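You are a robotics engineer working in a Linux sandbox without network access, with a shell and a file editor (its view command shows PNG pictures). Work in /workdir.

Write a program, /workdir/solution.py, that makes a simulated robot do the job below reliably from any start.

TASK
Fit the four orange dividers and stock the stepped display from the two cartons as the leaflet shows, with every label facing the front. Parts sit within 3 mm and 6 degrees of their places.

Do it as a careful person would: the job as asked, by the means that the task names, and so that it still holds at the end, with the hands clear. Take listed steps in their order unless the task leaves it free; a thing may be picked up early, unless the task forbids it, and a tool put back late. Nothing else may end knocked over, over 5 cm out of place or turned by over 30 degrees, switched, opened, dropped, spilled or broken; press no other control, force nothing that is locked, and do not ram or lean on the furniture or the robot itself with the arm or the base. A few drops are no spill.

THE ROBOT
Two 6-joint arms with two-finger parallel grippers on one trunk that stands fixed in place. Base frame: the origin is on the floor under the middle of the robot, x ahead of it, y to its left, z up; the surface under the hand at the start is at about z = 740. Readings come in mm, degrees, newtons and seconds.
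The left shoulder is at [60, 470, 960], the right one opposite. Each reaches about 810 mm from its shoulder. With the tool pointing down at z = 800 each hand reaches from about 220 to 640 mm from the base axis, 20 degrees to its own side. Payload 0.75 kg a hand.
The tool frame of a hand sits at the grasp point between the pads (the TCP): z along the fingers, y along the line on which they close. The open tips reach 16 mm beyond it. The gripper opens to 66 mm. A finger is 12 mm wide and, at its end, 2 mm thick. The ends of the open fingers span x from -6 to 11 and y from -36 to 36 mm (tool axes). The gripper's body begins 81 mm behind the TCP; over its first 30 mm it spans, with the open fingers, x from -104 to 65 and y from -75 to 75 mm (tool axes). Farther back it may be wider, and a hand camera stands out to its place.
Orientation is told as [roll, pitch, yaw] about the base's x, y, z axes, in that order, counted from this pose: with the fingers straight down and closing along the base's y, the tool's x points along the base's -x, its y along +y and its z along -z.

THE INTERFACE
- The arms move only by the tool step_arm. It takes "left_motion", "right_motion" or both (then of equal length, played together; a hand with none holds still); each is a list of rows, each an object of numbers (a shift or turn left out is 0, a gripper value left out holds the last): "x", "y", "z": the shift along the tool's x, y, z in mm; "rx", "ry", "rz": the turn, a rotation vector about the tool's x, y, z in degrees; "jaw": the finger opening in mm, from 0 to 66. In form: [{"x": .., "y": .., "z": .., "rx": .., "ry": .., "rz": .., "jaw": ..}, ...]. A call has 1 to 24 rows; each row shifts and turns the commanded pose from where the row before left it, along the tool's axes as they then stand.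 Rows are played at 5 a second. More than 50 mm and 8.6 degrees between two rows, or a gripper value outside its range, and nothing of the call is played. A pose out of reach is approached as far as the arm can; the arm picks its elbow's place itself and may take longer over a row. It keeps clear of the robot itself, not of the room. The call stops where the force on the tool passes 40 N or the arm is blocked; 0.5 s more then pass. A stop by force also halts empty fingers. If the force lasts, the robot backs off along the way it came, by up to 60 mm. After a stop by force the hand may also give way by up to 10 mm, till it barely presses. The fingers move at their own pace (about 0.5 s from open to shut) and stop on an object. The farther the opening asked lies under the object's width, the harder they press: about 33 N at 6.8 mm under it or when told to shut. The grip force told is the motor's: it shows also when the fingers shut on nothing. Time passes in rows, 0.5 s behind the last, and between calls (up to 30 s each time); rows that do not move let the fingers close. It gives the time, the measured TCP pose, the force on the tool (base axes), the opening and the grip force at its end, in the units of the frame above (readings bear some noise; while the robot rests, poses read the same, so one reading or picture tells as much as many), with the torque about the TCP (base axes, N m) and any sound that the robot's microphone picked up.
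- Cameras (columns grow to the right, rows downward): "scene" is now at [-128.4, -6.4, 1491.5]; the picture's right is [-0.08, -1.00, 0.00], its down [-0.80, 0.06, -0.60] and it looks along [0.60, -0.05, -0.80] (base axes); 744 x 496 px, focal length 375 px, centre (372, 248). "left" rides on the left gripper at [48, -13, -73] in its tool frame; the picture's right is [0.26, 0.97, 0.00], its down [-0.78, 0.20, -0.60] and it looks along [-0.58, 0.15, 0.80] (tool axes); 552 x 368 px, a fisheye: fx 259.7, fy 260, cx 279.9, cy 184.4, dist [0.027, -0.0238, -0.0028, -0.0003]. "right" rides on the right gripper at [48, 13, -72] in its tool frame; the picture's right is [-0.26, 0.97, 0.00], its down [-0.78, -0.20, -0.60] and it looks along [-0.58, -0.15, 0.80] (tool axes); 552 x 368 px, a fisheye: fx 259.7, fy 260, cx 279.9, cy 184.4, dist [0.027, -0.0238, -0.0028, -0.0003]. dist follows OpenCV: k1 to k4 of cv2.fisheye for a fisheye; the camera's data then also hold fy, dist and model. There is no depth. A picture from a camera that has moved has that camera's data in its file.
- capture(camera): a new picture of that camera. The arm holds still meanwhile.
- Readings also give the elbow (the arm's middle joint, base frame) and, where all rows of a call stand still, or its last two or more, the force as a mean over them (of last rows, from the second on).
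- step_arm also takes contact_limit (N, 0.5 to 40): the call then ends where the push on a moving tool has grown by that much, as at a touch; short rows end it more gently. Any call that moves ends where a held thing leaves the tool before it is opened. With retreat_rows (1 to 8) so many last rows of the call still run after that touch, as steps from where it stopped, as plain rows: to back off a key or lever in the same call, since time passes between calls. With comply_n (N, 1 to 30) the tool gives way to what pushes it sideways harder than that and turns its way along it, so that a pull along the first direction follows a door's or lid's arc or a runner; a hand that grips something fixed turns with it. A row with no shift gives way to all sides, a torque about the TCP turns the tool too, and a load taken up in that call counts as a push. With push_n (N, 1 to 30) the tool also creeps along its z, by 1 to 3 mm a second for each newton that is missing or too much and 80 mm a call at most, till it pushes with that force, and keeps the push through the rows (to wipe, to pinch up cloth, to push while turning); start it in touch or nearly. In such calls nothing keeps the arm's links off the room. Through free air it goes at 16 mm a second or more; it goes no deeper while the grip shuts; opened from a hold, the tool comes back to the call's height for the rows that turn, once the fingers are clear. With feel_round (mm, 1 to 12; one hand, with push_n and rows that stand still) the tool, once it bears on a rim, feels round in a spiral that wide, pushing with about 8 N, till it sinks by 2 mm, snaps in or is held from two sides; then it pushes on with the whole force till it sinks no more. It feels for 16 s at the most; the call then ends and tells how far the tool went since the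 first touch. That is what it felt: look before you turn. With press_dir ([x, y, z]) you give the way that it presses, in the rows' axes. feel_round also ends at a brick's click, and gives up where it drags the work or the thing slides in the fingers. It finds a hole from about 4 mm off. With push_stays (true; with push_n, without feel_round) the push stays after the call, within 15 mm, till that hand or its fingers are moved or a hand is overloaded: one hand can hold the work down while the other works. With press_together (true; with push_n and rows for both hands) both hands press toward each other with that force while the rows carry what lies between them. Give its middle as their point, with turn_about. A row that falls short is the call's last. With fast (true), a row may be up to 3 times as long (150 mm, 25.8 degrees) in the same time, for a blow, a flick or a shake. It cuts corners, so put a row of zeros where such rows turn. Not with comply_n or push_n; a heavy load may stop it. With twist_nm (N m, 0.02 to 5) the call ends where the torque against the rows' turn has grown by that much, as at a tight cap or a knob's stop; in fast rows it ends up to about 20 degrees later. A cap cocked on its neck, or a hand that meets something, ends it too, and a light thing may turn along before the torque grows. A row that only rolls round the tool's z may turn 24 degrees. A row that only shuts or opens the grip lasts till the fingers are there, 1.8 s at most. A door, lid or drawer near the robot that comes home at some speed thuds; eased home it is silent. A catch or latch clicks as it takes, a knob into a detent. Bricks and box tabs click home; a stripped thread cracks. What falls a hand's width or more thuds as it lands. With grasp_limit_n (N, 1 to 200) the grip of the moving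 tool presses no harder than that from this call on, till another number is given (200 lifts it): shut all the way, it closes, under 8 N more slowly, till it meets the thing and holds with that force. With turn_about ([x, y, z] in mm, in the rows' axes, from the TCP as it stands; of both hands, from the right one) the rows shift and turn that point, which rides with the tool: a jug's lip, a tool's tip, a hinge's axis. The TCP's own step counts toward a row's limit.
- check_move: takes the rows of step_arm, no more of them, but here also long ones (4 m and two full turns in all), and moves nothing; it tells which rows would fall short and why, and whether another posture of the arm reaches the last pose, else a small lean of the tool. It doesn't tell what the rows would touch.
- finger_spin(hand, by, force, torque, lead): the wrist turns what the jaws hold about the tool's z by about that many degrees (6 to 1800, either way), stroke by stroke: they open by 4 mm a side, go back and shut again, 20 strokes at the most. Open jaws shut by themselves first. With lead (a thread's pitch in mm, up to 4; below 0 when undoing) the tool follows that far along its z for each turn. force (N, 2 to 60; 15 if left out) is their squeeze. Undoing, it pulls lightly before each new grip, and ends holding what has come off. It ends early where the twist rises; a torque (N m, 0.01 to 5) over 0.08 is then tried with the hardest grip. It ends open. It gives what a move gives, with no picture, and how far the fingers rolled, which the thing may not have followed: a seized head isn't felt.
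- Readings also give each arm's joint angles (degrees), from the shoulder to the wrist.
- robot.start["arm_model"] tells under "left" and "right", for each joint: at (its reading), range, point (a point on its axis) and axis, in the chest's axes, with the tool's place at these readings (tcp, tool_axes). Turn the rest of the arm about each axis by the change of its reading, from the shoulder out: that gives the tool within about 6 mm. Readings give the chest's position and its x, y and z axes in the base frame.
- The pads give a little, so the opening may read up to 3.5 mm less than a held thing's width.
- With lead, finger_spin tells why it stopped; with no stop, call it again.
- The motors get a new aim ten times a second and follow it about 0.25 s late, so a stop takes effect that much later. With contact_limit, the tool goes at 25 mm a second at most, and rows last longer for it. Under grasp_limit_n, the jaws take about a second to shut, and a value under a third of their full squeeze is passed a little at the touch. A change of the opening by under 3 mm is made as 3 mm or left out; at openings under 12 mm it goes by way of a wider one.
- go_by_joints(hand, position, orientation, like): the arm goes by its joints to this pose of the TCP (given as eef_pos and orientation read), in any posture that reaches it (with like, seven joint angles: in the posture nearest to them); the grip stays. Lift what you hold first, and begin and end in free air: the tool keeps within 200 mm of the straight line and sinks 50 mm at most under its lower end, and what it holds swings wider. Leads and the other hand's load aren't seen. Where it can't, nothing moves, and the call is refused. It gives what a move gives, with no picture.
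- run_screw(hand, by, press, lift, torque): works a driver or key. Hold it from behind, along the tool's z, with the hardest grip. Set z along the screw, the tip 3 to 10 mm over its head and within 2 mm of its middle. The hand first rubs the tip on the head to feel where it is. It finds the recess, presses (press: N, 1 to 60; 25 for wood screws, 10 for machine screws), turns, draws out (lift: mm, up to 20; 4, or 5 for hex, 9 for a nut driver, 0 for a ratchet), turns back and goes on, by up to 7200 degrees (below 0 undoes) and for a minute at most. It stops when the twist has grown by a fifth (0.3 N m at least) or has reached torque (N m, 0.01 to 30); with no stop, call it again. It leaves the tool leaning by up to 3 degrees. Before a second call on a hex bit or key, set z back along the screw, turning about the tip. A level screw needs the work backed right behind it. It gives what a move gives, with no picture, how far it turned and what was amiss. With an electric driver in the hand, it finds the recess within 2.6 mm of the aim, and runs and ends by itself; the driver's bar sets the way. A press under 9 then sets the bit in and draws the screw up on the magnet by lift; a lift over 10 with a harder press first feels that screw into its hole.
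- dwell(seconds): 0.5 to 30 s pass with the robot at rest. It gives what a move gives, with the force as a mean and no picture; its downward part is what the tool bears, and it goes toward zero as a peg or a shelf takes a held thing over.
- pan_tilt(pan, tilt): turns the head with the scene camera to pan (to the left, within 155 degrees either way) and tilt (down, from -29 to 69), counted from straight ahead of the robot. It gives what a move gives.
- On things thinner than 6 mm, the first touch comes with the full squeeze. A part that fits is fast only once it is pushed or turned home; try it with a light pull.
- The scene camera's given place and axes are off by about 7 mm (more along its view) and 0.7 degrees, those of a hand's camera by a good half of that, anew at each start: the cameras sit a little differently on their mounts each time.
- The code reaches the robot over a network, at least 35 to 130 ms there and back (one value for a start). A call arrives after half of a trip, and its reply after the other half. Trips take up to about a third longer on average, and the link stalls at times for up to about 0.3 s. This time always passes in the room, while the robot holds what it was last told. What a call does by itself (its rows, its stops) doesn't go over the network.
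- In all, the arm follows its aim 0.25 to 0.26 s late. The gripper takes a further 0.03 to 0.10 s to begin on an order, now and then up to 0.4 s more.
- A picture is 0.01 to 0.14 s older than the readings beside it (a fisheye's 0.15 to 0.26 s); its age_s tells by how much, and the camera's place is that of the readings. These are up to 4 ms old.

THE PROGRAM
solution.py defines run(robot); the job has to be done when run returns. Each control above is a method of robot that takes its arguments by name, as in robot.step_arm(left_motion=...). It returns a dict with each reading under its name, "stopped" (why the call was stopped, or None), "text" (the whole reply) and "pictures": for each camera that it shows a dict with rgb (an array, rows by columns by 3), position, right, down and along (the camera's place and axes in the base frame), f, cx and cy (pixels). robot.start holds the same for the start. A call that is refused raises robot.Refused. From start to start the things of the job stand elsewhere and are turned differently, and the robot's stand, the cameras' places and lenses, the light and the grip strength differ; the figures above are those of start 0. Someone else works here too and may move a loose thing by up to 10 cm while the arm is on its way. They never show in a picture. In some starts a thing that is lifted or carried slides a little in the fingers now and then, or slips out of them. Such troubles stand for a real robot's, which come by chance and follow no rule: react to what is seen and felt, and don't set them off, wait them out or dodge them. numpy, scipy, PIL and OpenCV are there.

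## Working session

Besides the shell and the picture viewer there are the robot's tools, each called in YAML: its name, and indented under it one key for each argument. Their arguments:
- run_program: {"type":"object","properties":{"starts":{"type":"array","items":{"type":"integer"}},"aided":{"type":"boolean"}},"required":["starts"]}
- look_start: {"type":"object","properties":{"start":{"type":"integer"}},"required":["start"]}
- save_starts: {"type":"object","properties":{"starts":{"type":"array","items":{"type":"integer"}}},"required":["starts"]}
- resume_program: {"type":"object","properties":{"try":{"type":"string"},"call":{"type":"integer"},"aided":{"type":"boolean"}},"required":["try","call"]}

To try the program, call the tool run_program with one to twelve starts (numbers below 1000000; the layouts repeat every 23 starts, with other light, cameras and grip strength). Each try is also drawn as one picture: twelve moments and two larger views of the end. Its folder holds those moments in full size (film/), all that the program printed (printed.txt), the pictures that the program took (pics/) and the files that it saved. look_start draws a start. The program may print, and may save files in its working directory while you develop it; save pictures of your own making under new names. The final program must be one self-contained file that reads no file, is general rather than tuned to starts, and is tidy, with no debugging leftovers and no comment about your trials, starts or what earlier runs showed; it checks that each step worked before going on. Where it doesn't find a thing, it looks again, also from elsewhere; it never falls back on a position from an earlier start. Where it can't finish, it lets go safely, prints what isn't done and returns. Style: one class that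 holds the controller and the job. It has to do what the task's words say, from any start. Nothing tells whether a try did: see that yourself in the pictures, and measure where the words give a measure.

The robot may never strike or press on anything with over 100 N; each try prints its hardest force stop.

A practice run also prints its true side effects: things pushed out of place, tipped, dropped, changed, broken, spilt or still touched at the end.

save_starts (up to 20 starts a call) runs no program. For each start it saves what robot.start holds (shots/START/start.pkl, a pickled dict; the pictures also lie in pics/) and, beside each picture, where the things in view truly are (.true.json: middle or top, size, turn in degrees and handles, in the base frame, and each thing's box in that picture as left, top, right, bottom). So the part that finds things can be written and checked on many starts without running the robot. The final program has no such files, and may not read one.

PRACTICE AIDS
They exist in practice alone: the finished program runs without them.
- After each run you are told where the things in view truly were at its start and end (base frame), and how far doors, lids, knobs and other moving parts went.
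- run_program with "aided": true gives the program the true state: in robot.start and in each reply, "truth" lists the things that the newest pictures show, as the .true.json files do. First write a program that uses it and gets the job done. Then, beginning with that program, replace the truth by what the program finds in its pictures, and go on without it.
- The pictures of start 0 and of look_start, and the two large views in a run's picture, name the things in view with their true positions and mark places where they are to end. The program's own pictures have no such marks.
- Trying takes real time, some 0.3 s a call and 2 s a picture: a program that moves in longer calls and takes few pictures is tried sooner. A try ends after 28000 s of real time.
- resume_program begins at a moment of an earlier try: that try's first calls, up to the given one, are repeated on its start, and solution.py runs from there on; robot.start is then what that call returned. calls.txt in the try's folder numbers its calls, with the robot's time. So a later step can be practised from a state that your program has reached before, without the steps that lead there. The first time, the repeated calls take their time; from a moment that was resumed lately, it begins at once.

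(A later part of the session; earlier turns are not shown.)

```bash
cd /workdir/w; cat p5_arm.py p7_robot.py
```

```text
# ------------------------------------------------------------------ the arms

SIDES = {'left': 1, 'right': -1}
LINKS = ((0, 0, 0), (0, 0, 0), (60, 0, 300), (0, 0, 200), (0, 0, 100), (0, 0, 70), (0, 0, 129.8))
AXES = np.array([Z, Y, Y, Z, Y, Z, Z])
UPPER_ARM, FOREARM, HAND = np.hypot(60, 300), 300.0, 199.8
CRANK = np.degrees(np.arctan2(60, 300))
# Weight (N) and its centre for the link behind each joint.
WEIGHTS = np.array([0, 9.8, 7.4, 0, 1.2, 5.9])
CENTRES = np.array([(0, 0, 0, 1), (20, 0, 200, 1), (0, 0, 130, 1), (0, 0, 0, 1), (0, 0, 50, 1), (-15, 0, 30, 1)])


def shoulder(hand):
    return np.array([60.0, 470 * SIDES[hand], 960])


def chain(hand, joints):
    """The frames behind the six joints, and last that of the tool."""
    frames = [pose(shoulder(hand))]
    for link, axis, angle in zip(LINKS, AXES, [*joints, 0]):
        frames.append(frames[-1] @ pose(link, axis * angle))
    return np.array(frames[1:])


def loads(frames):
    """The torque (N m) that the arm's weight puts on each joint."""
    centres = np.einsum('jab,jb->ja', frames[:6, :3], CENTRES)
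    levers = (np.triu(WEIGHTS * np.ones((6, 1)))[..., None] * (centres - frames[:6, None, :3, 3])).sum(1)
    axes = np.einsum('jab,jb->ja', frames[:6, :3, :3], AXES[:6])
    return (levers[:, 0] * axes[:, 1] - levers[:, 1] * axes[:, 0]) / 1000


def wrist_of(tool):
    return tool[..., :3, 3] - HAND * tool[..., :3, 2]


def joints_for(hand, tool):
    """Joint angles for one tool pose or many; the arm is straight where it can't reach."""
    x, y, z = np.moveaxis(wrist_of(tool) - shoulder(hand), -1, 0)
    waist = np.arctan2(y, x)
    elbow = np.arccos(np.clip((x * x + y * y + z * z - UPPER_ARM ** 2 - FOREARM ** 2) / (2 * UPPER_ARM * FOREARM), -1, 1))
    upper = np.arctan2(np.hypot(x, y), z) - np.arctan2(FOREARM * np.sin(elbow), UPPER_ARM + FOREARM * np.cos(elbow))
    out = np.stack([np.cos(waist), np.sin(waist), 0 * waist], -1)
    along = out * np.sin(upper + elbow)[..., None] + Z * np.cos(upper + elbow)[..., None]
    across = np.cross(Z, out)
    m = np.stack([np.cross(across, along), across, along], -2) @ tool[..., :3, :3]
    angles = [waist, upper, elbow, np.arctan2(m[..., 1, 2], m[..., 0, 2]),
              np.arccos(np.clip(m[..., 2, 2], -1, 1)), np.arctan2(m[..., 2, 1], -m[..., 2, 0])]
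    return np.degrees(np.stack(angles, -1)) + [0, -CRANK, CRANK, 0, 0, 0]


def tool_pose(place, azimuth, pitch, roll=0.0):
    """Fingers down, leant forward by pitch and sideways by roll, then turned to the azimuth."""
    return pose(place, Z * azimuth) @ pose(turn=X * roll) @ pose(turn=Y * (180 - pitch))


def pulled_in(hand, tool):
    """The tool pose moved level toward the shoulder as far as the arm's reach asks."""
    arm = wrist_of(tool) - shoulder(hand)
    room = np.sqrt(max(590 ** 2 - arm[2] ** 2, 1)) - max(0, -0.2 * arm[2])
    return shifted(tool, -unit(arm * [1, 1, 0]) * max(0, norm(arm[:2]) - room))


def strain(joints):
    """A cost that grows toward the joints' limits, the straight elbow and the straight wrist."""
    room = np.minimum(joints - [-120, -50, 21, -135, 13, -160], [120, 69.3, 150, 135, 120, 160] - joints)
    return np.where(room.min(-1) > 0, np.exp(-np.abs(room) / [5, 4, 8, 25, 10, 15]).sum(-1), np.inf)


# The joints stick: at rest each lies within a band about its aim, set off and widened by its load.
def sag(torques):
    return np.array([0, -0.8, 1.5, 0, -0.2, 0]) + torques * [0, 0.18, -0.52, 0.6, 1.0, 0]


def drag(torques):
    return np.array([0.13, 0.2, 0.1, 0.25, 0.15, 0.25]) + np.abs(torques) * [0, 0.095, 0.13, 0.3, 0.4, 0]


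def skin(xs, ys, zs, spacing=13):
    """Points on the faces of a block."""
    points = block(*(np.linspace(low, high, int((high - low) / spacing) + 2) for low, high in (xs, ys, zs)))
    return points[(np.isin(points[:, 0], xs)) | np.isin(points[:, 1], ys) | np.isin(points[:, 2], zs)]


HAND_SKIN = np.vstack([skin((-20, 23), (-75, 75), (-103, -80), 10), skin((23, 65), (-24, 24), (-92, -68), 10),
                       skin((-104, -30), (-25, 25), (-138, -100)), skin((-38, 38), (-38, 38), (-220, -103), 20)])
ARM_SKIN = skin((-35, 35), (-35, 35), (60, 300), 35)
FINGER_SKIN = FINGERS[1].edge[::3]


def arm_points(frames, jaw):
    finger = FINGER_SKIN + Y * jaw / 2
    return np.vstack([carry(frames[-1], np.vstack([finger, finger * [1, -1, 1], HAND_SKIN])), carry(frames[2], ARM_SKIN)])


def cheapest_way(costs):
    """The nodes from the first to the second along the cheapest edges; None if there is no way."""
    total, before = dijkstra(np.where(np.isfinite(costs), costs, 0), indices=0, return_predecessors=True)
    way = [1]
    while np.isfinite(total[1]) and way[-1]:
        way.append(before[way[-1]])
    return way[::-1] if np.isfinite(total[1]) else None


# ------------------------------------------------------------------ the robot and its job

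# What is calibrated: the display's x, y, z and heading, and for each arm its joints' offsets,
# their give under load and the camera's seat on the hand.
OWN = {'left': slice(4, 19), 'right': slice(19, 34)}
ERROR_SPREAD = np.array([15, 15, 2, 1.5] + [1, 1, 1, 2.5, 2.5, 2.5, 0.1, 0.2, 0.4, 4, 4, 4, 0.4, 0.4, 0.4] * 2)
SIGHTING_NOISE = np.diag(np.square([0.25, 0.25, 0.25, 0.06, 0.06, 0.06]))
# Views for the calibration: ahead of and beside the display's origin, height, azimuth inward, pitch.
CALIBRATION_VIEWS = ((-70, 130, 240, 10, 0), (-30, 40, 165, 0, 0), (20, 170, 180, 50, 0), (0, 0, 150, 40, 25),
                     (-70, 60, 125, -20, 15), (-50, 120, 120, 0, 40), (10, 50, 130, 70, 35), (-40, 20, 115, 0, 55))
OPEN = 66


class Trouble(Exception):
    """A step did not work out."""


class Stocker:
    def __init__(self, robot):
        self.robot = robot
        self.arms = {hand: Record(bias=np.zeros(6), way=np.zeros(6), held=None) for hand in SIDES}
        self.errors, self.sightings = np.zeros(len(ERROR_SPREAD)), []
        self.display = Record(shape=DISPLAY, pose=pose((520, 0, TABLE)))
        self.display_guess = self.display.pose
        self.things = []
        self.note(robot.start)
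        for hand, arm in self.arms.items():
            arm.aim = arm.read
            arm.mount = inverse(arm.read) @ make_view(robot.start['pictures'][hand]).pose

    # -------------------------------------------------------------- where the hands truly are

    def note(self, reply):
        for hand, arm in self.arms.items():
            turn = Rotation.from_euler('xyz', reply[hand + '_orientation'], degrees=True).as_matrix()
            arm.read = pose(reply[hand + '_eef_pos'], turn * [-1, 1, -1])
            arm.jaw = reply[hand + '_grip_width']

    def slack(self, hand, torques, errors):
        """True joint angles less the read ones."""
        own = errors[OWN[hand]]
        return own[:6] + torques * [0, own[6], own[7], own[8], own[8], 0]

    def tool(self, hand, read=None, errors=None):
        joints = joints_for(hand, self.arms[hand].read if read is None else read)
        torques = loads(chain(hand, joints))
        return chain(hand, joints + self.slack(hand, torques, self.errors if errors is None else errors))[-1]

    def misfit(self, sighting, errors):
        """How far a camera was seen to be from where the calibration puts it."""
        mount = nudged(self.arms[sighting.hand].mount, errors[OWN[sighting.hand]][9:])
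        if sighting.read is None:
            return difference(mount, sighting.camera)
        display = nudged(self.display_guess, np.r_[errors[:3], 0, 0, errors[3]])
        return difference(self.tool(sighting.hand, sighting.read, errors) @ mount, display @ sighting.camera)

    def learn(self, hand, read, camera, evidence):
        """Adds a camera pose as seen against the display, or with no reading against the fingers."""
        sighting = Record(hand=hand, read=read, camera=camera,
                          weight=np.linalg.solve(np.eye(6) + evidence @ SIGHTING_NOISE, evidence))
        self.sightings.append(sighting)
        for each in self.sightings if len(self.sightings) % 8 == 0 else [sighting]:
            now = self.misfit(each, self.errors)
            each.rates = np.zeros((6, len(self.errors)))
            for k in np.r_[:4, OWN[each.hand]]:
                each.rates[:, k] = (now - self.misfit(each, self.errors + 0.01 * np.eye(len(self.errors))[k])) / 0.01
        for _ in range(2):
            matrix, vector = np.diag(1 / ERROR_SPREAD ** 2), -self.errors / ERROR_SPREAD ** 2
            for each in self.sightings:
                off = self.misfit(each, self.errors)
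                trust = 1 / (1 + off @ each.weight @ off / 30) if hasattr(each, 'settled') else 1
                matrix += trust * each.rates.T @ each.weight @ each.rates
                vector += trust * each.rates.T @ each.weight @ off
            self.errors = self.errors + np.linalg.solve(matrix, vector)
            sighting.settled = True
        self.display.pose = nudged(self.display_guess, np.r_[self.errors[:3], 0, 0, self.errors[3]])

    # -------------------------------------------------------------- pictures

    def fingers(self, hand, tool):
        return [Record(shape=form, pose=tool @ pose(Y * side * self.arms[hand].jaw / 2)) for side, form in FINGERS.items()]

    def snap(self, hand):
        """A picture by the hand's camera, posed by the calibration."""
        view, arm = make_view(self.robot.capture(camera=hand)['pictures'][hand]), self.arms[hand]
        view.hand, view.read = hand, view.pose @ inverse(arm.mount)
        view.tool = self.tool(hand, view.read)
        view.pose = view.guess = view.tool @ nudged(arm.mount, self.errors[OWN[hand]][9:])
        view.firm = firmness(0.5, 0.5, 0.5, 0.12, 0.12, 0.12)
        view.blockers = self.fingers(hand, view.tool)
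        return view

    def sight_fingers(self, hand):
        view = self.snap(hand)
        view.pose = view.guess = inverse(view.tool) @ view.pose
        view.firm, view.blockers = firmness(5, 5, 5, 0.4, 0.4, 0.4), []
        fingers = self.fingers(hand, np.eye(4))
        shifts = spread(*[np.arange(-12, 12.1, 1.5)] * 3)
        scores = sum(edge_scores(view, one, [other], np.array([shifted(one.pose, -shift) for shift in shifts]), 4)
                     for one, other in (fingers, fingers[::-1]))
        view.pose = shifted(view.pose, shifts[scores.argmax()])
        fit([view], fingers, [], fingers, (8, 8, 8, 5, 5, 5, 3, 3, 3, 2, 2))
        if min(finger.match for finger in fingers) > 0.3:
            self.learn(hand, None, view.pose, view.evidence / 2)
        return fingers

    def sight_display(self, hand):
        view = self.snap(hand)
        scenery, outcomes = self.obstacles(), []
        known = sum(s.hand == hand and s.read is not None for s in self.sightings)
        starts = [view.pose]
        if known < 3:
            eye, span = view.pose[:3, 3], np.linspace(-1, 1, 15) * (3 if known else 7)
            options = np.array([nudged(self.display.pose, np.r_[0, 0, 0, a, b, c], eye)
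                                for a in span for b in span for c in span[::2]])
            starts += [self.display.pose @ inverse(option) @ view.pose for option in likely_displays(view, options)]
        for view.guess in starts:
            view.pose, view.firm = view.guess, firmness(8, 8, 8, 2, 2, 2)
            fit([view], [self.display], [], scenery, (9, 9, 6, 6, 3, 3, 2, 2))
            outcomes.append((self.display.match, view.pose, view.evidence))
        match, camera, evidence = max(outcomes, key=lambda outcome: outcome[0])
        if match > 0.45:
            self.learn(hand, view.read, inverse(self.display.pose) @ camera, evidence)
        return match

    # -------------------------------------------------------------- moving

    def send(self, hand, aims, jaw=None, rest=0, **options):
        """Plays poses as the motors count them, then rests for some rows."""
        arm, rows = self.arms[hand], []
        for aim in aims:
            step = difference(arm.aim, aim)
            count = int(max(norm(step[:3]) / 49, norm(step[3:]) / 8.4)) + 1
            for _ in range(count):
                local = step.reshape(2, 3) @ arm.aim[:3, :3] / count
                rows.append(dict(zip(('x', 'y', 'z', 'rx', 'ry', 'rz'), local.ravel().tolist())))
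                arm.aim = nudged(arm.aim, step / count)
        rows += [{'x': 0.0} for _ in range(rest if rows or rest else 1)]
        if jaw is not None:
            rows[0]['jaw'] = float(np.clip(jaw, 0, OPEN))
        for first in range(0, len(rows), 24):
            reply = self.robot.step_arm(**{hand + '_motion': rows[first:first + 24]}, **options)
            self.note(reply)
            if reply['stopped'] or 'out of reach' in reply['text']:
                arm.aim = arm.read
                print(reply['text'][:400])  # DEV
                raise Trouble(f"the {hand} arm stopped: {reply['stopped'] or 'out of reach'}")

    def follow(self, hand, path, jaw=None, rest=2):
        """Takes the arm through true joint angles, leading each joint by what holds it back."""
        arm, aims, before = self.arms[hand], [], self.joints(hand)
        for joints in path:
            torques = loads(chain(hand, joints))
            arm.way = np.clip(arm.way + (joints - before) / 0.25, -1, 1)
            lead = drag(torques) * arm.way - sag(torques) - self.slack(hand, torques, self.errors) + arm.bias
            aims.append(chain(hand, joints + lead)[-1])
            before = joints
        self.send(hand, aims, jaw, rest)

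    def joints(self, hand):
        return joints_for(hand, self.tool(hand))

    def obstacles(self, *but):
        shelf = Record(shape=FURNITURE, pose=self.display.pose)
        return [shelf, self.display] + [thing for thing in self.things if not any(thing is other for other in but)]

    def clearance(self, hand, joints, jaw, obstacles, load=None):
        """The least gap between the room and the arm with what it carries (points in the tool's frame)."""
        frames = chain(hand, joints)
        points = arm_points(frames, jaw)
        if load is not None:
            points = np.vstack([points, carry(frames[-1], load)])
        return gaps(points, obstacles).min()

    def swing(self, hand, start, goal, jaw, obstacles, load):
        """Joint angles from start to goal in steps that are the shorter the closer things are, and the risk."""
        shift = norm(chain(hand, goal)[-1][:3, 3] - chain(hand, start)[-1][:3, 3])
        length = max(shift, 4 * np.abs(goal - start).max(), 8 * np.abs(goal - start)[:2].max(), 1)
        path, share, risk = [], 0, 0
        while share < 1:
            gap = self.clearance(hand, start + share * (goal - start), jaw, obstacles, load)
            stride = min(np.clip(0.8 * gap, 7, 32), 12 + share * length, 5 + 0.5 * (1 - share) * length)
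            risk += stride * (40 * np.exp(-gap / 6) if gap > 1 or not path else 1000)
            share = min(1, share + stride / length)
            path.append(start + share * (goal - start))
        return path, length + risk

    def travel(self, hand, goal, jaw=None, rest=2):
        """Takes the tool, and what it holds, to a pose by the clearest way."""
        arm, here = self.arms[hand], self.tool(hand)
        obstacles = self.obstacles(arm.held)
        load = None if arm.held is None else carry(arm.held.in_hand, arm.held.shape.edge[::4])
        width = arm.jaw if jaw is None else max(jaw, arm.jaw)
        nodes = [here, goal] + [pulled_in(hand, shifted(end, Z * rise - X * back)) for end in (here, goal)
                                for rise in (0, 45, 95, 150, 230) for back in (0, 90) if rise or back]
        joints = joints_for(hand, np.array(nodes))
        costs = 60 + norm(np.array(nodes)[:, None, :3, 3] - np.array(nodes)[:, :3, 3])
        costs[:, ~np.isfinite(strain(joints))] = np.inf
        paths = {}
        while (way := cheapest_way(costs)) and (fresh := [edge for edge in zip(way, way[1:]) if edge not in paths]):
            for a, b in fresh:
                paths[a, b], cost = self.swing(hand, joints[a], joints[b], width, obstacles, load)
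                costs[a, b] = 60 + cost
        if not way or costs[way[:-1], way[1:]].sum() > 8000:
            raise Trouble(f'the {hand} hand has no clear way')
        print('   travel', hand, way, len(paths), costs[way[:-1], way[1:]].round())  # DEV
        for edge in zip(way, way[1:]):
            self.follow(hand, paths[edge], jaw, rest if edge[1] == 1 else 0)
        arm.bias += 0.4 * (joints[1] - self.joints(hand)) * (np.abs(joints[1] - joints[way[-2]]) > 1.5)

    def park(self, hand):
        spot = tool_pose((320, 590 * SIDES[hand], 1050), 0, 0)
        if norm(difference(self.tool(hand), spot)[:3]) > 40:
            self.travel(hand, spot, rest=0)

    # -------------------------------------------------------------- getting to know the place

    def find_display(self):
        self.robot.pan_tilt(pan=0, tilt=44)
        view = make_view(self.robot.capture(camera='scene')['pictures']['scene'])
        options = np.array([pose((x, y, TABLE), Z * turn) for x in range(420, 660, 3)
                            for y in range(-200, 201, 6) for turn in (-6, -3, 0, 3, 6)])
        outcomes = []
        for option in likely_displays(view, options):
            view.pose, view.firm = view.guess, firmness(5, 5, 5, 0.4, 0.4, 0.4)
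            display = Record(shape=DISPLAY, pose=option, guess=option, firm=firmness(30, 30, 0.01, 0.01, 0.01, 4))
            fit([view], [display], [display], [display], (5, 5, 3, 3, 2, 2))
            outcomes.append(display)
        best = max(outcomes, key=lambda outcome: outcome.match)
        if best.match < 0.35:
            raise Trouble('the display is not in sight')
        self.display.pose = self.display_guess = best.pose
        return best.match

    def calibrate(self, hand):
        side = SIDES[hand]
        self.travel(hand, tool_pose((340, 200 * side, 1020), -20 * side, -10))
        for jaw in (OPEN, 40, 14):
            self.send(hand, [], jaw, rest=2)
            f = self.sight_fingers(hand)
            print(hand, 'fingers', [round(x.match, 2) for x in f], self.errors[OWN[hand]][9:])  # DEV
        for ahead, beside, height, azimuth, pitch in CALIBRATION_VIEWS:
            spot = self.display.pose @ tool_pose((ahead, beside * side, height), -azimuth * side, pitch)
            self.travel(hand, pulled_in(hand, spot), jaw=OPEN, rest=3)
            before = self.errors.copy()  # DEV
            m = self.sight_display(hand)
            print(hand, 'display', round(m, 2), self.misfit(self.sightings[-1], before), self.errors[:4])  # DEV
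        print(self.errors[OWN[hand]])  # DEV
        self.park(hand)
```

```bash
cd /workdir/w; cat dev.py rec.py e5.py mk.sh; cat t.py; cat tex.py
```

```text
import sys, pickle, glob, json, os, time
for _f in sorted(glob.glob(os.path.dirname(os.path.abspath(__file__))+'/p[1-8]_*.py')): exec(compile(open(_f).read(),_f,'exec'))
np.set_printoptions(suppress=True, precision=2, linewidth=170)
def loadpic(f):
    f=f[:-4] if f.endswith('.png') else f
    d=json.load(open(f+'.json')); d['rgb']=cv2.imread(f+'.png')[:,:,::-1].copy(); return d
def save(n,im): cv2.imwrite(n,np.ascontiguousarray(im[...,::-1]))
def show(view,things,others=None,sc=2,g=.7,flip=True,roi=None):
    im=np.clip(view.image/np.percentile(view.image[...,1],97)*.9,0,1)**g*255
    im=cv2.resize(im.astype(np.uint8),None,fx=sc,fy=sc,interpolation=cv2.INTER_CUBIC)
    for t in things:
        m=outline(view,t,[o for o in (things if others is None else others) if o is not t]); px=project(view,carry(t.pose,t.shape.edge[m.index]))
        if not len(px): continue
        off,ok=find_edges(view,px,m,2)
        for u,k in zip(px,ok): cv2.circle(im,tuple((((u+.5)*sc-.5)*16).round().astype(int).tolist()),12,(0,255,0) if k else (255,0,0),-1,cv2.LINE_AA,4)
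    if roi is not None: im=im[int(roi[1]*sc):int(roi[3]*sc),int(roi[0]*sc):int(roi[2]*sc)]
    return np.ascontiguousarray(im[::-1,::-1]) if flip and view.dist is not None else im
def grid(ims,cols):
    H=max(i.shape[0] for i in ims); W=max(i.shape[1] for i in ims)
    ims=[cv2.copyMakeBorder(i,0,H-i.shape[0],0,W-i.shape[1],0) for i in ims]
    while len(ims)%cols: ims.append(np.zeros_like(ims[0]))
    return np.vstack([np.hstack(ims[i:i+cols]) for i in range(0,len(ims),cols)])
def edge_ids(form):
    """for each edge sample: the two corner indices (global) and the share between them"""
    out=np.zeros((len(form.edge),3)); base=0
    for k,(c,_) in enumerate(form.parts):
        for i in np.flatnonzero(form.owner==k):
            d=c-form.edge[i]; u=unit(form.along[i]); t=d@u; on=norm(d-t[:,None]*u)<1e-4
            a=np.flatnonzero(on&(t<0)); b=np.flatnonzero(on&(t>0)); a=a[t[a].argmax()]; b=b[t[b].argmin()]
            out[i]=base+a,base+b,-t[a]/(t[b]-t[a])
        base+=len(c)
    return out[:,0].astype(int),out[:,1].astype(int),out[:,2]
def param_rates(make,p,form):
    """d(edge sample)/d(param): (n,3,k)"""
    a,b,t=edge_ids(form); C=form.corners; out=[]
    for k in range(len(p)):
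        q=np.array(p,float); q[k]+=.01; D=(np.vstack([x[0] for x in make(q)])-C)/.01; out.append(D[a]*(1-t[:,None])+D[b]*t[:,None])
    return np.stack(out,-1)
def ori2R(o): return Rotation.from_euler('xyz', o, degrees=True).as_matrix() @ np.diag([-1.,1,-1])
def read_pose(rep,h): return pose(rep[h+'_eef_pos'],ori2R(rep[h+'_orientation']))
def truth_pose(t): return pose((*t['centre'][:2],t['foot_top_z'][0]),(0,0,t['yaw']+90))
def T_(shape,p,**k): return Record(shape=shape,pose=p,guess=p,**k)
class Fake:
    def __init__(s,start): s.start=start
def restore(run):
    L=pickle.load(open(glob.glob(f'../runs/{run}*/log.pkl')[0],'rb')); s=Stocker(Fake(L['log'][0][2]))
    for f in glob.glob(f'../runs/{run}*/recal.pkl'): L.update(pickle.load(open(f,'rb')))
    s.errors,s.sightings,s.display_guess=L['errors'],L['sightings'],L['guess']; s.display.pose=L['display']
    def snap(n):
        s.note([r for k,_,r in L['log'][:n] if k!='capture'][-1]); s.robot.capture=lambda camera:L['log'][n][2]
        c=L['log'][n][1]['camera']
        return make_view(L['log'][n][2]['pictures'][c]) if c=='scene' else s.snap(c)
    L['caps']=[n for n,(k,a,_) in enumerate(L['log']) if k=='capture']
    return s,L,snap

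def wire(im,view,T,parts,sc,col=(255,0,0)):
    for c in parts:
        f=shape([(c,BLACK)],1.5); px=project(view,carry(T,f.edge))
        for u in px: cv2.circle(im,tuple((((u+.5)*sc-.5)*16).round().astype(int).tolist()),8,col,-1,cv2.LINE_AA,4)
    return im

def names(): return {'shelf divider': DIVIDER, 'divider rest': REST, 'shallow carton': CARTON, 'baby talc bottle': TALC, 'body spray can': CAN, 'blue gel bottle': GEL,
         'mint toothpaste box': BOX, 'cotton swab tub': TUB, 'school glue bottle': GLUE}
def things_of(tr): return [T_(names()[t['name']],truth_pose(t),name=t['name']) for t in tr if t['name'] in names()]
def upright(view,centre,size,px=420,g=.8):
    """pinhole crop looking at centre, z up"""
    eye=view.pose[:3,3]; f=unit(centre-eye); r=unit(np.cross(f,Z)); d=np.cross(f,r); a=np.linspace(-size/2,size/2,px)
    P=centre+a[None,:,None]*r+a[:,None,None]*d; im=lookup(view.image,project(view,P),cv2.INTER_CUBIC)
    return (np.clip(im/np.percentile(view.image[...,1],97)*.9,0,1)**g*255).astype(np.uint8)
def with_cartons(th):
    th=[t for t in th if t.name!='shallow carton']
    for n,rel in(('blue gel bottle',pose((0,-45,4),(0,0,70))),('baby talc bottle',pose((80,45,4),(0,0,35)))):
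        t=[t for t in th if t.name==n][0]; th.append(T_(CARTON,t.pose@inverse(rel),name='shallow carton'))
    return th


import pickle, time
np.set_printoptions(suppress=True, precision=2, linewidth=200)
class Rec:
    """records all calls"""
    def __init__(s, robot): s.r = robot; s.start = robot.start; s.Refused = robot.Refused; s.log = [('start', {}, robot.start)]; s.truth = robot.start.get('truth')
    def __getattr__(s, name):
        def call(**k):
            rep = getattr(s.r, name)(**k); s.log.append((name, k, rep))
            if rep.get('truth'): s.truth = rep['truth']
            return rep
        return call
    def save(s, **extra): pickle.dump(dict(log=s.log, **extra), open('log.pkl', 'wb'))
NAMES = {'shelf divider': DIVIDER, 'divider rest': REST, 'shallow carton': CARTON, 'baby talc bottle': TALC, 'body spray can': CAN, 'blue gel bottle': GEL,
         'mint toothpaste box': BOX, 'cotton swab tub': TUB, 'school glue bottle': GLUE}
def from_truth(tr):
    return [Record(name=t['name'], shape=NAMES[t['name']], pose=pose((*t['centre'][:2], t['foot_top_z'][0]), (0, 0, t['yaw'] + 90))) for t in tr if t['name'] in NAMES]
def dump(r, s, **k):
    r.save(sightings=s.sightings, errors=s.errors, display=s.display.pose, guess=s.display_guess, **k)
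def run(robot):
    r = Rec(robot); s = Stocker(r); views = []; truth = None
    try:
        t0 = time.time()
        for h in SIDES: s.park(h)
        print('display', s.find_display(), s.display.pose[:3, 3]); truth = r.truth; s.things = from_truth(truth); print(len(s.things))
        for h in SIDES: s.calibrate(h)
        print('time', time.time() - t0, 'rms', np.std([s.misfit(x, s.errors) for x in s.sightings if x.read is not None], 0))
        def keep(tag, v):
            views.append(dict(tag=tag, n=len(r.log) - 1, tools={h: s.tool(h) for h in SIDES}, jaw={h: s.arms[h].jaw for h in SIDES}))
        if abs(s.display.pose[1, 3]) < 20 and GRIPPER:
            s.travel('left', tool_pose((440, 150, 1000), -80, 45), rest=3)
            for az, pit in ((0, 0), (90, 0), (150, 0), (-60, 0), (0, 50)):
                s.travel('right', tool_pose((450, -110, 920), az, pit), rest=3); keep('gripper', s.snap('left'))
            s.park('left'); s.park('right')
        rng = np.random.default_rng(0)
        for h in SIDES:
            mine = [t for t in s.things if t.pose[1, 3] * SIDES[h] > 0 and t.shape not in (REST, CARTON, DIVIDER)] if False else [t for t in s.things if (t.pose[1, 3] - s.display.pose[1, 3]) * SIDES[h] > 200 and t.name not in ('shallow carton', 'divider rest', 'shelf divider')]
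            for t in mine:
                opts = []
                for az in range(-90, 91, 10):
                    for pit in (0, 15, 30, 45, 60):
                        for dist in (50, 90):
                            T = tool_pose((0, 0, 0), az, pit); c = carry(t.pose, t.shape.middle + Z * t.shape.high[2] * .15)
                            T[:3, 3] = c - T[:3, :3] @ unit(-MOUNTS[h][:3, 3]) * (dist + 20); q = joints_for(h, T)
                            if strain(q) < 1.5 and s.clearance(h, q, OPEN, s.obstacles()) > 16: opts.append((az, pit, dist, T))
                used = []
                for want in (heading(t.pose), heading(t.pose) - 45, heading(t.pose) + 45):
                    if not opts: break
                    o = min(opts, key=lambda o: abs(o[0] - want) * .7 + (50 - o[1]) * .8 * (t.shape is not BOX) + o[2] * .4 + sum(60 * (abs(o[0] - u) < 25) for u in used))
                    used.append(o[0])
                    try: s.travel(h, o[3], jaw=OPEN, rest=3); keep(t.name, s.snap(h))
                    except Trouble as e: print(e)
            s.park(h)
        print('time', time.time() - t0, {h: s.arms[h].bias for h in SIDES})
    finally:
        dump(r, s, views=views, truth=truth)
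GRIPPER = True
#!/bin/bash
# usage: mk.sh tail.py  -> ../solution.py
cd /workdir/w; cat p[1-8]_*.py "$@" > ../solution.py; python3 -m py_compile ../solution.py && wc -l ../solution.py
from dev import *
V,TH=pickle.load(open('prod.pkl','rb')); rng=np.random.default_rng(1)
for v in V:
    v.image=v.image.astype(np.float32); v.light=(v.image/255)**GAMMA; v.grey=np.log(cv2.GaussianBlur(v.image.mean(2),(0,0),.6)+15)
    for t in v.things: t.shape=names()[t.name]
    v.room[0].shape=FURNITURE; v.room[1].shape=DISPLAY
for v in V[int(sys.argv[1])::2]:
    t=min([t for t in v.things if t.name==v.tag],key=lambda t:norm(t.pose[:3,3]-v.tool[:3,3])); true=t.pose; v.guess=v.pose; v.firm=firmness(.1,.1,.1,.02,.02,.02)
    t.pose=t.guess=nudged(true,np.r_[rng.uniform(-9,9,2),rng.normal()*1.5,0,0,rng.normal()*3 if t.shape is BOX else rng.uniform(-180,180)]); t0=time.time()
    locate(v,t,v.things+v.room,14,(0,180) if t.shape is BOX else range(0,360,4))
    az=np.degrees(np.arctan2(*(true[:2,3]-v.pose[:2,3])[::-1]))
    print(v.tag[:10],'rel %4d'%wrapped(heading(true)-az),'d %3d'%norm(true[:3,3]-v.pose[:3,3]),difference(true,t.pose)[[0,1,2,5]],np.sqrt(np.diag(t.doubt))[[0,1,2,5]],'m %.2f seen %4d lab %.2f t %.1f'%(t.match,t.seen,t.label,time.time()-t0)); t.pose=true
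from dev import *
import textwrap
def label(P): return Record(points=P,normals=unit(np.cross(np.gradient(P,axis=0),np.gradient(P,axis=1))))
def mblur(x,w,s): return cv2.GaussianBlur((x*w).astype(np.float32),(0,0),s)/(cv2.GaussianBlur(w.astype(np.float32),(0,0),s)+1e-4)
def mosaic(S):
    S=sorted(S,key=lambda s:-s[1].sum()); W=sum(s[1] for s in S)
    M=sum((s[0]-np.average(s[0],weights=s[2]))*s[1] for s in S)/(W+1e-3)
    for it in range(8):
        M=sum((s[0]-mblur(s[0]-M,s[2],5))*s[1] for s in S)/(W+1e-3)
    ok=(W>.3).astype(np.float32); M=np.where(ok>0,M,mblur(M,ok,3)); M=M-.9*cv2.GaussianBlur(M,(0,0),9)
    return np.clip(128+(M-np.median(M))/np.percentile(abs(M-np.median(M)),99)*100,0,255).astype(np.uint8)
def pack(ims,q=55):
    H=max(i.shape[0] for i in ims); sheet=np.vstack([cv2.copyMakeBorder(i,0,0,0,144-i.shape[1],cv2.BORDER_CONSTANT,value=128) for i in ims])
    b=cv2.imencode('.webp',sheet,[cv2.IMWRITE_WEBP_QUALITY,q])[1].tobytes(); print(len(b),'bytes')
    open('p2_sheet.py','w').write('# The labels one below the other, a pixel to each of their points, as a WebP picture.\nLABEL_SHEET = """\n'+'\n'.join(textwrap.wrap(base64.b64encode(b).decode(),120))+'"""\n')
    back=cv2.imdecode(np.frombuffer(b,np.uint8),0); save('a.png',cv2.resize(np.dstack([np.hstack([sheet,back])]*3),None,fx=3,fy=3,interpolation=cv2.INTER_CUBIC))
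def sample(v,frame,lab,d,k=1):
    pts,px,w=label_in_view(v,frame,lab,d)
    if w.sum()<200: return []
    res=np.minimum(norm(np.gradient(px,axis=0)),norm(np.gradient(px,axis=1))); return [(lookup(v.grey,px),k*w*np.minimum(res,2.2)**3,w)]
if __name__=='__main__':
    V,TH=pickle.load(open('prod.pkl','rb'))
    for v in V:
        v.image=v.image.astype(np.float32); v.grey=np.log(cv2.GaussianBlur(v.image.mean(2),(0,0),.5)+15)
        for t in v.things: t.shape=names()[t.name]
    out=[]
    for form,P in LABEL_POINTS:
        lab=label(P); S=[]
        for v in V:
            for t in v.things:
                if t.shape is not form or t.group!=v.group or norm(t.pose[:3,3]-v.pose[:3,3])>300: continue
                S+=sample(v,t.pose,lab,depth_map(v,[o for o in v.things if o is not t]+v.blockers+v.room))
        out.append(mosaic(S))
    pack(out)
```

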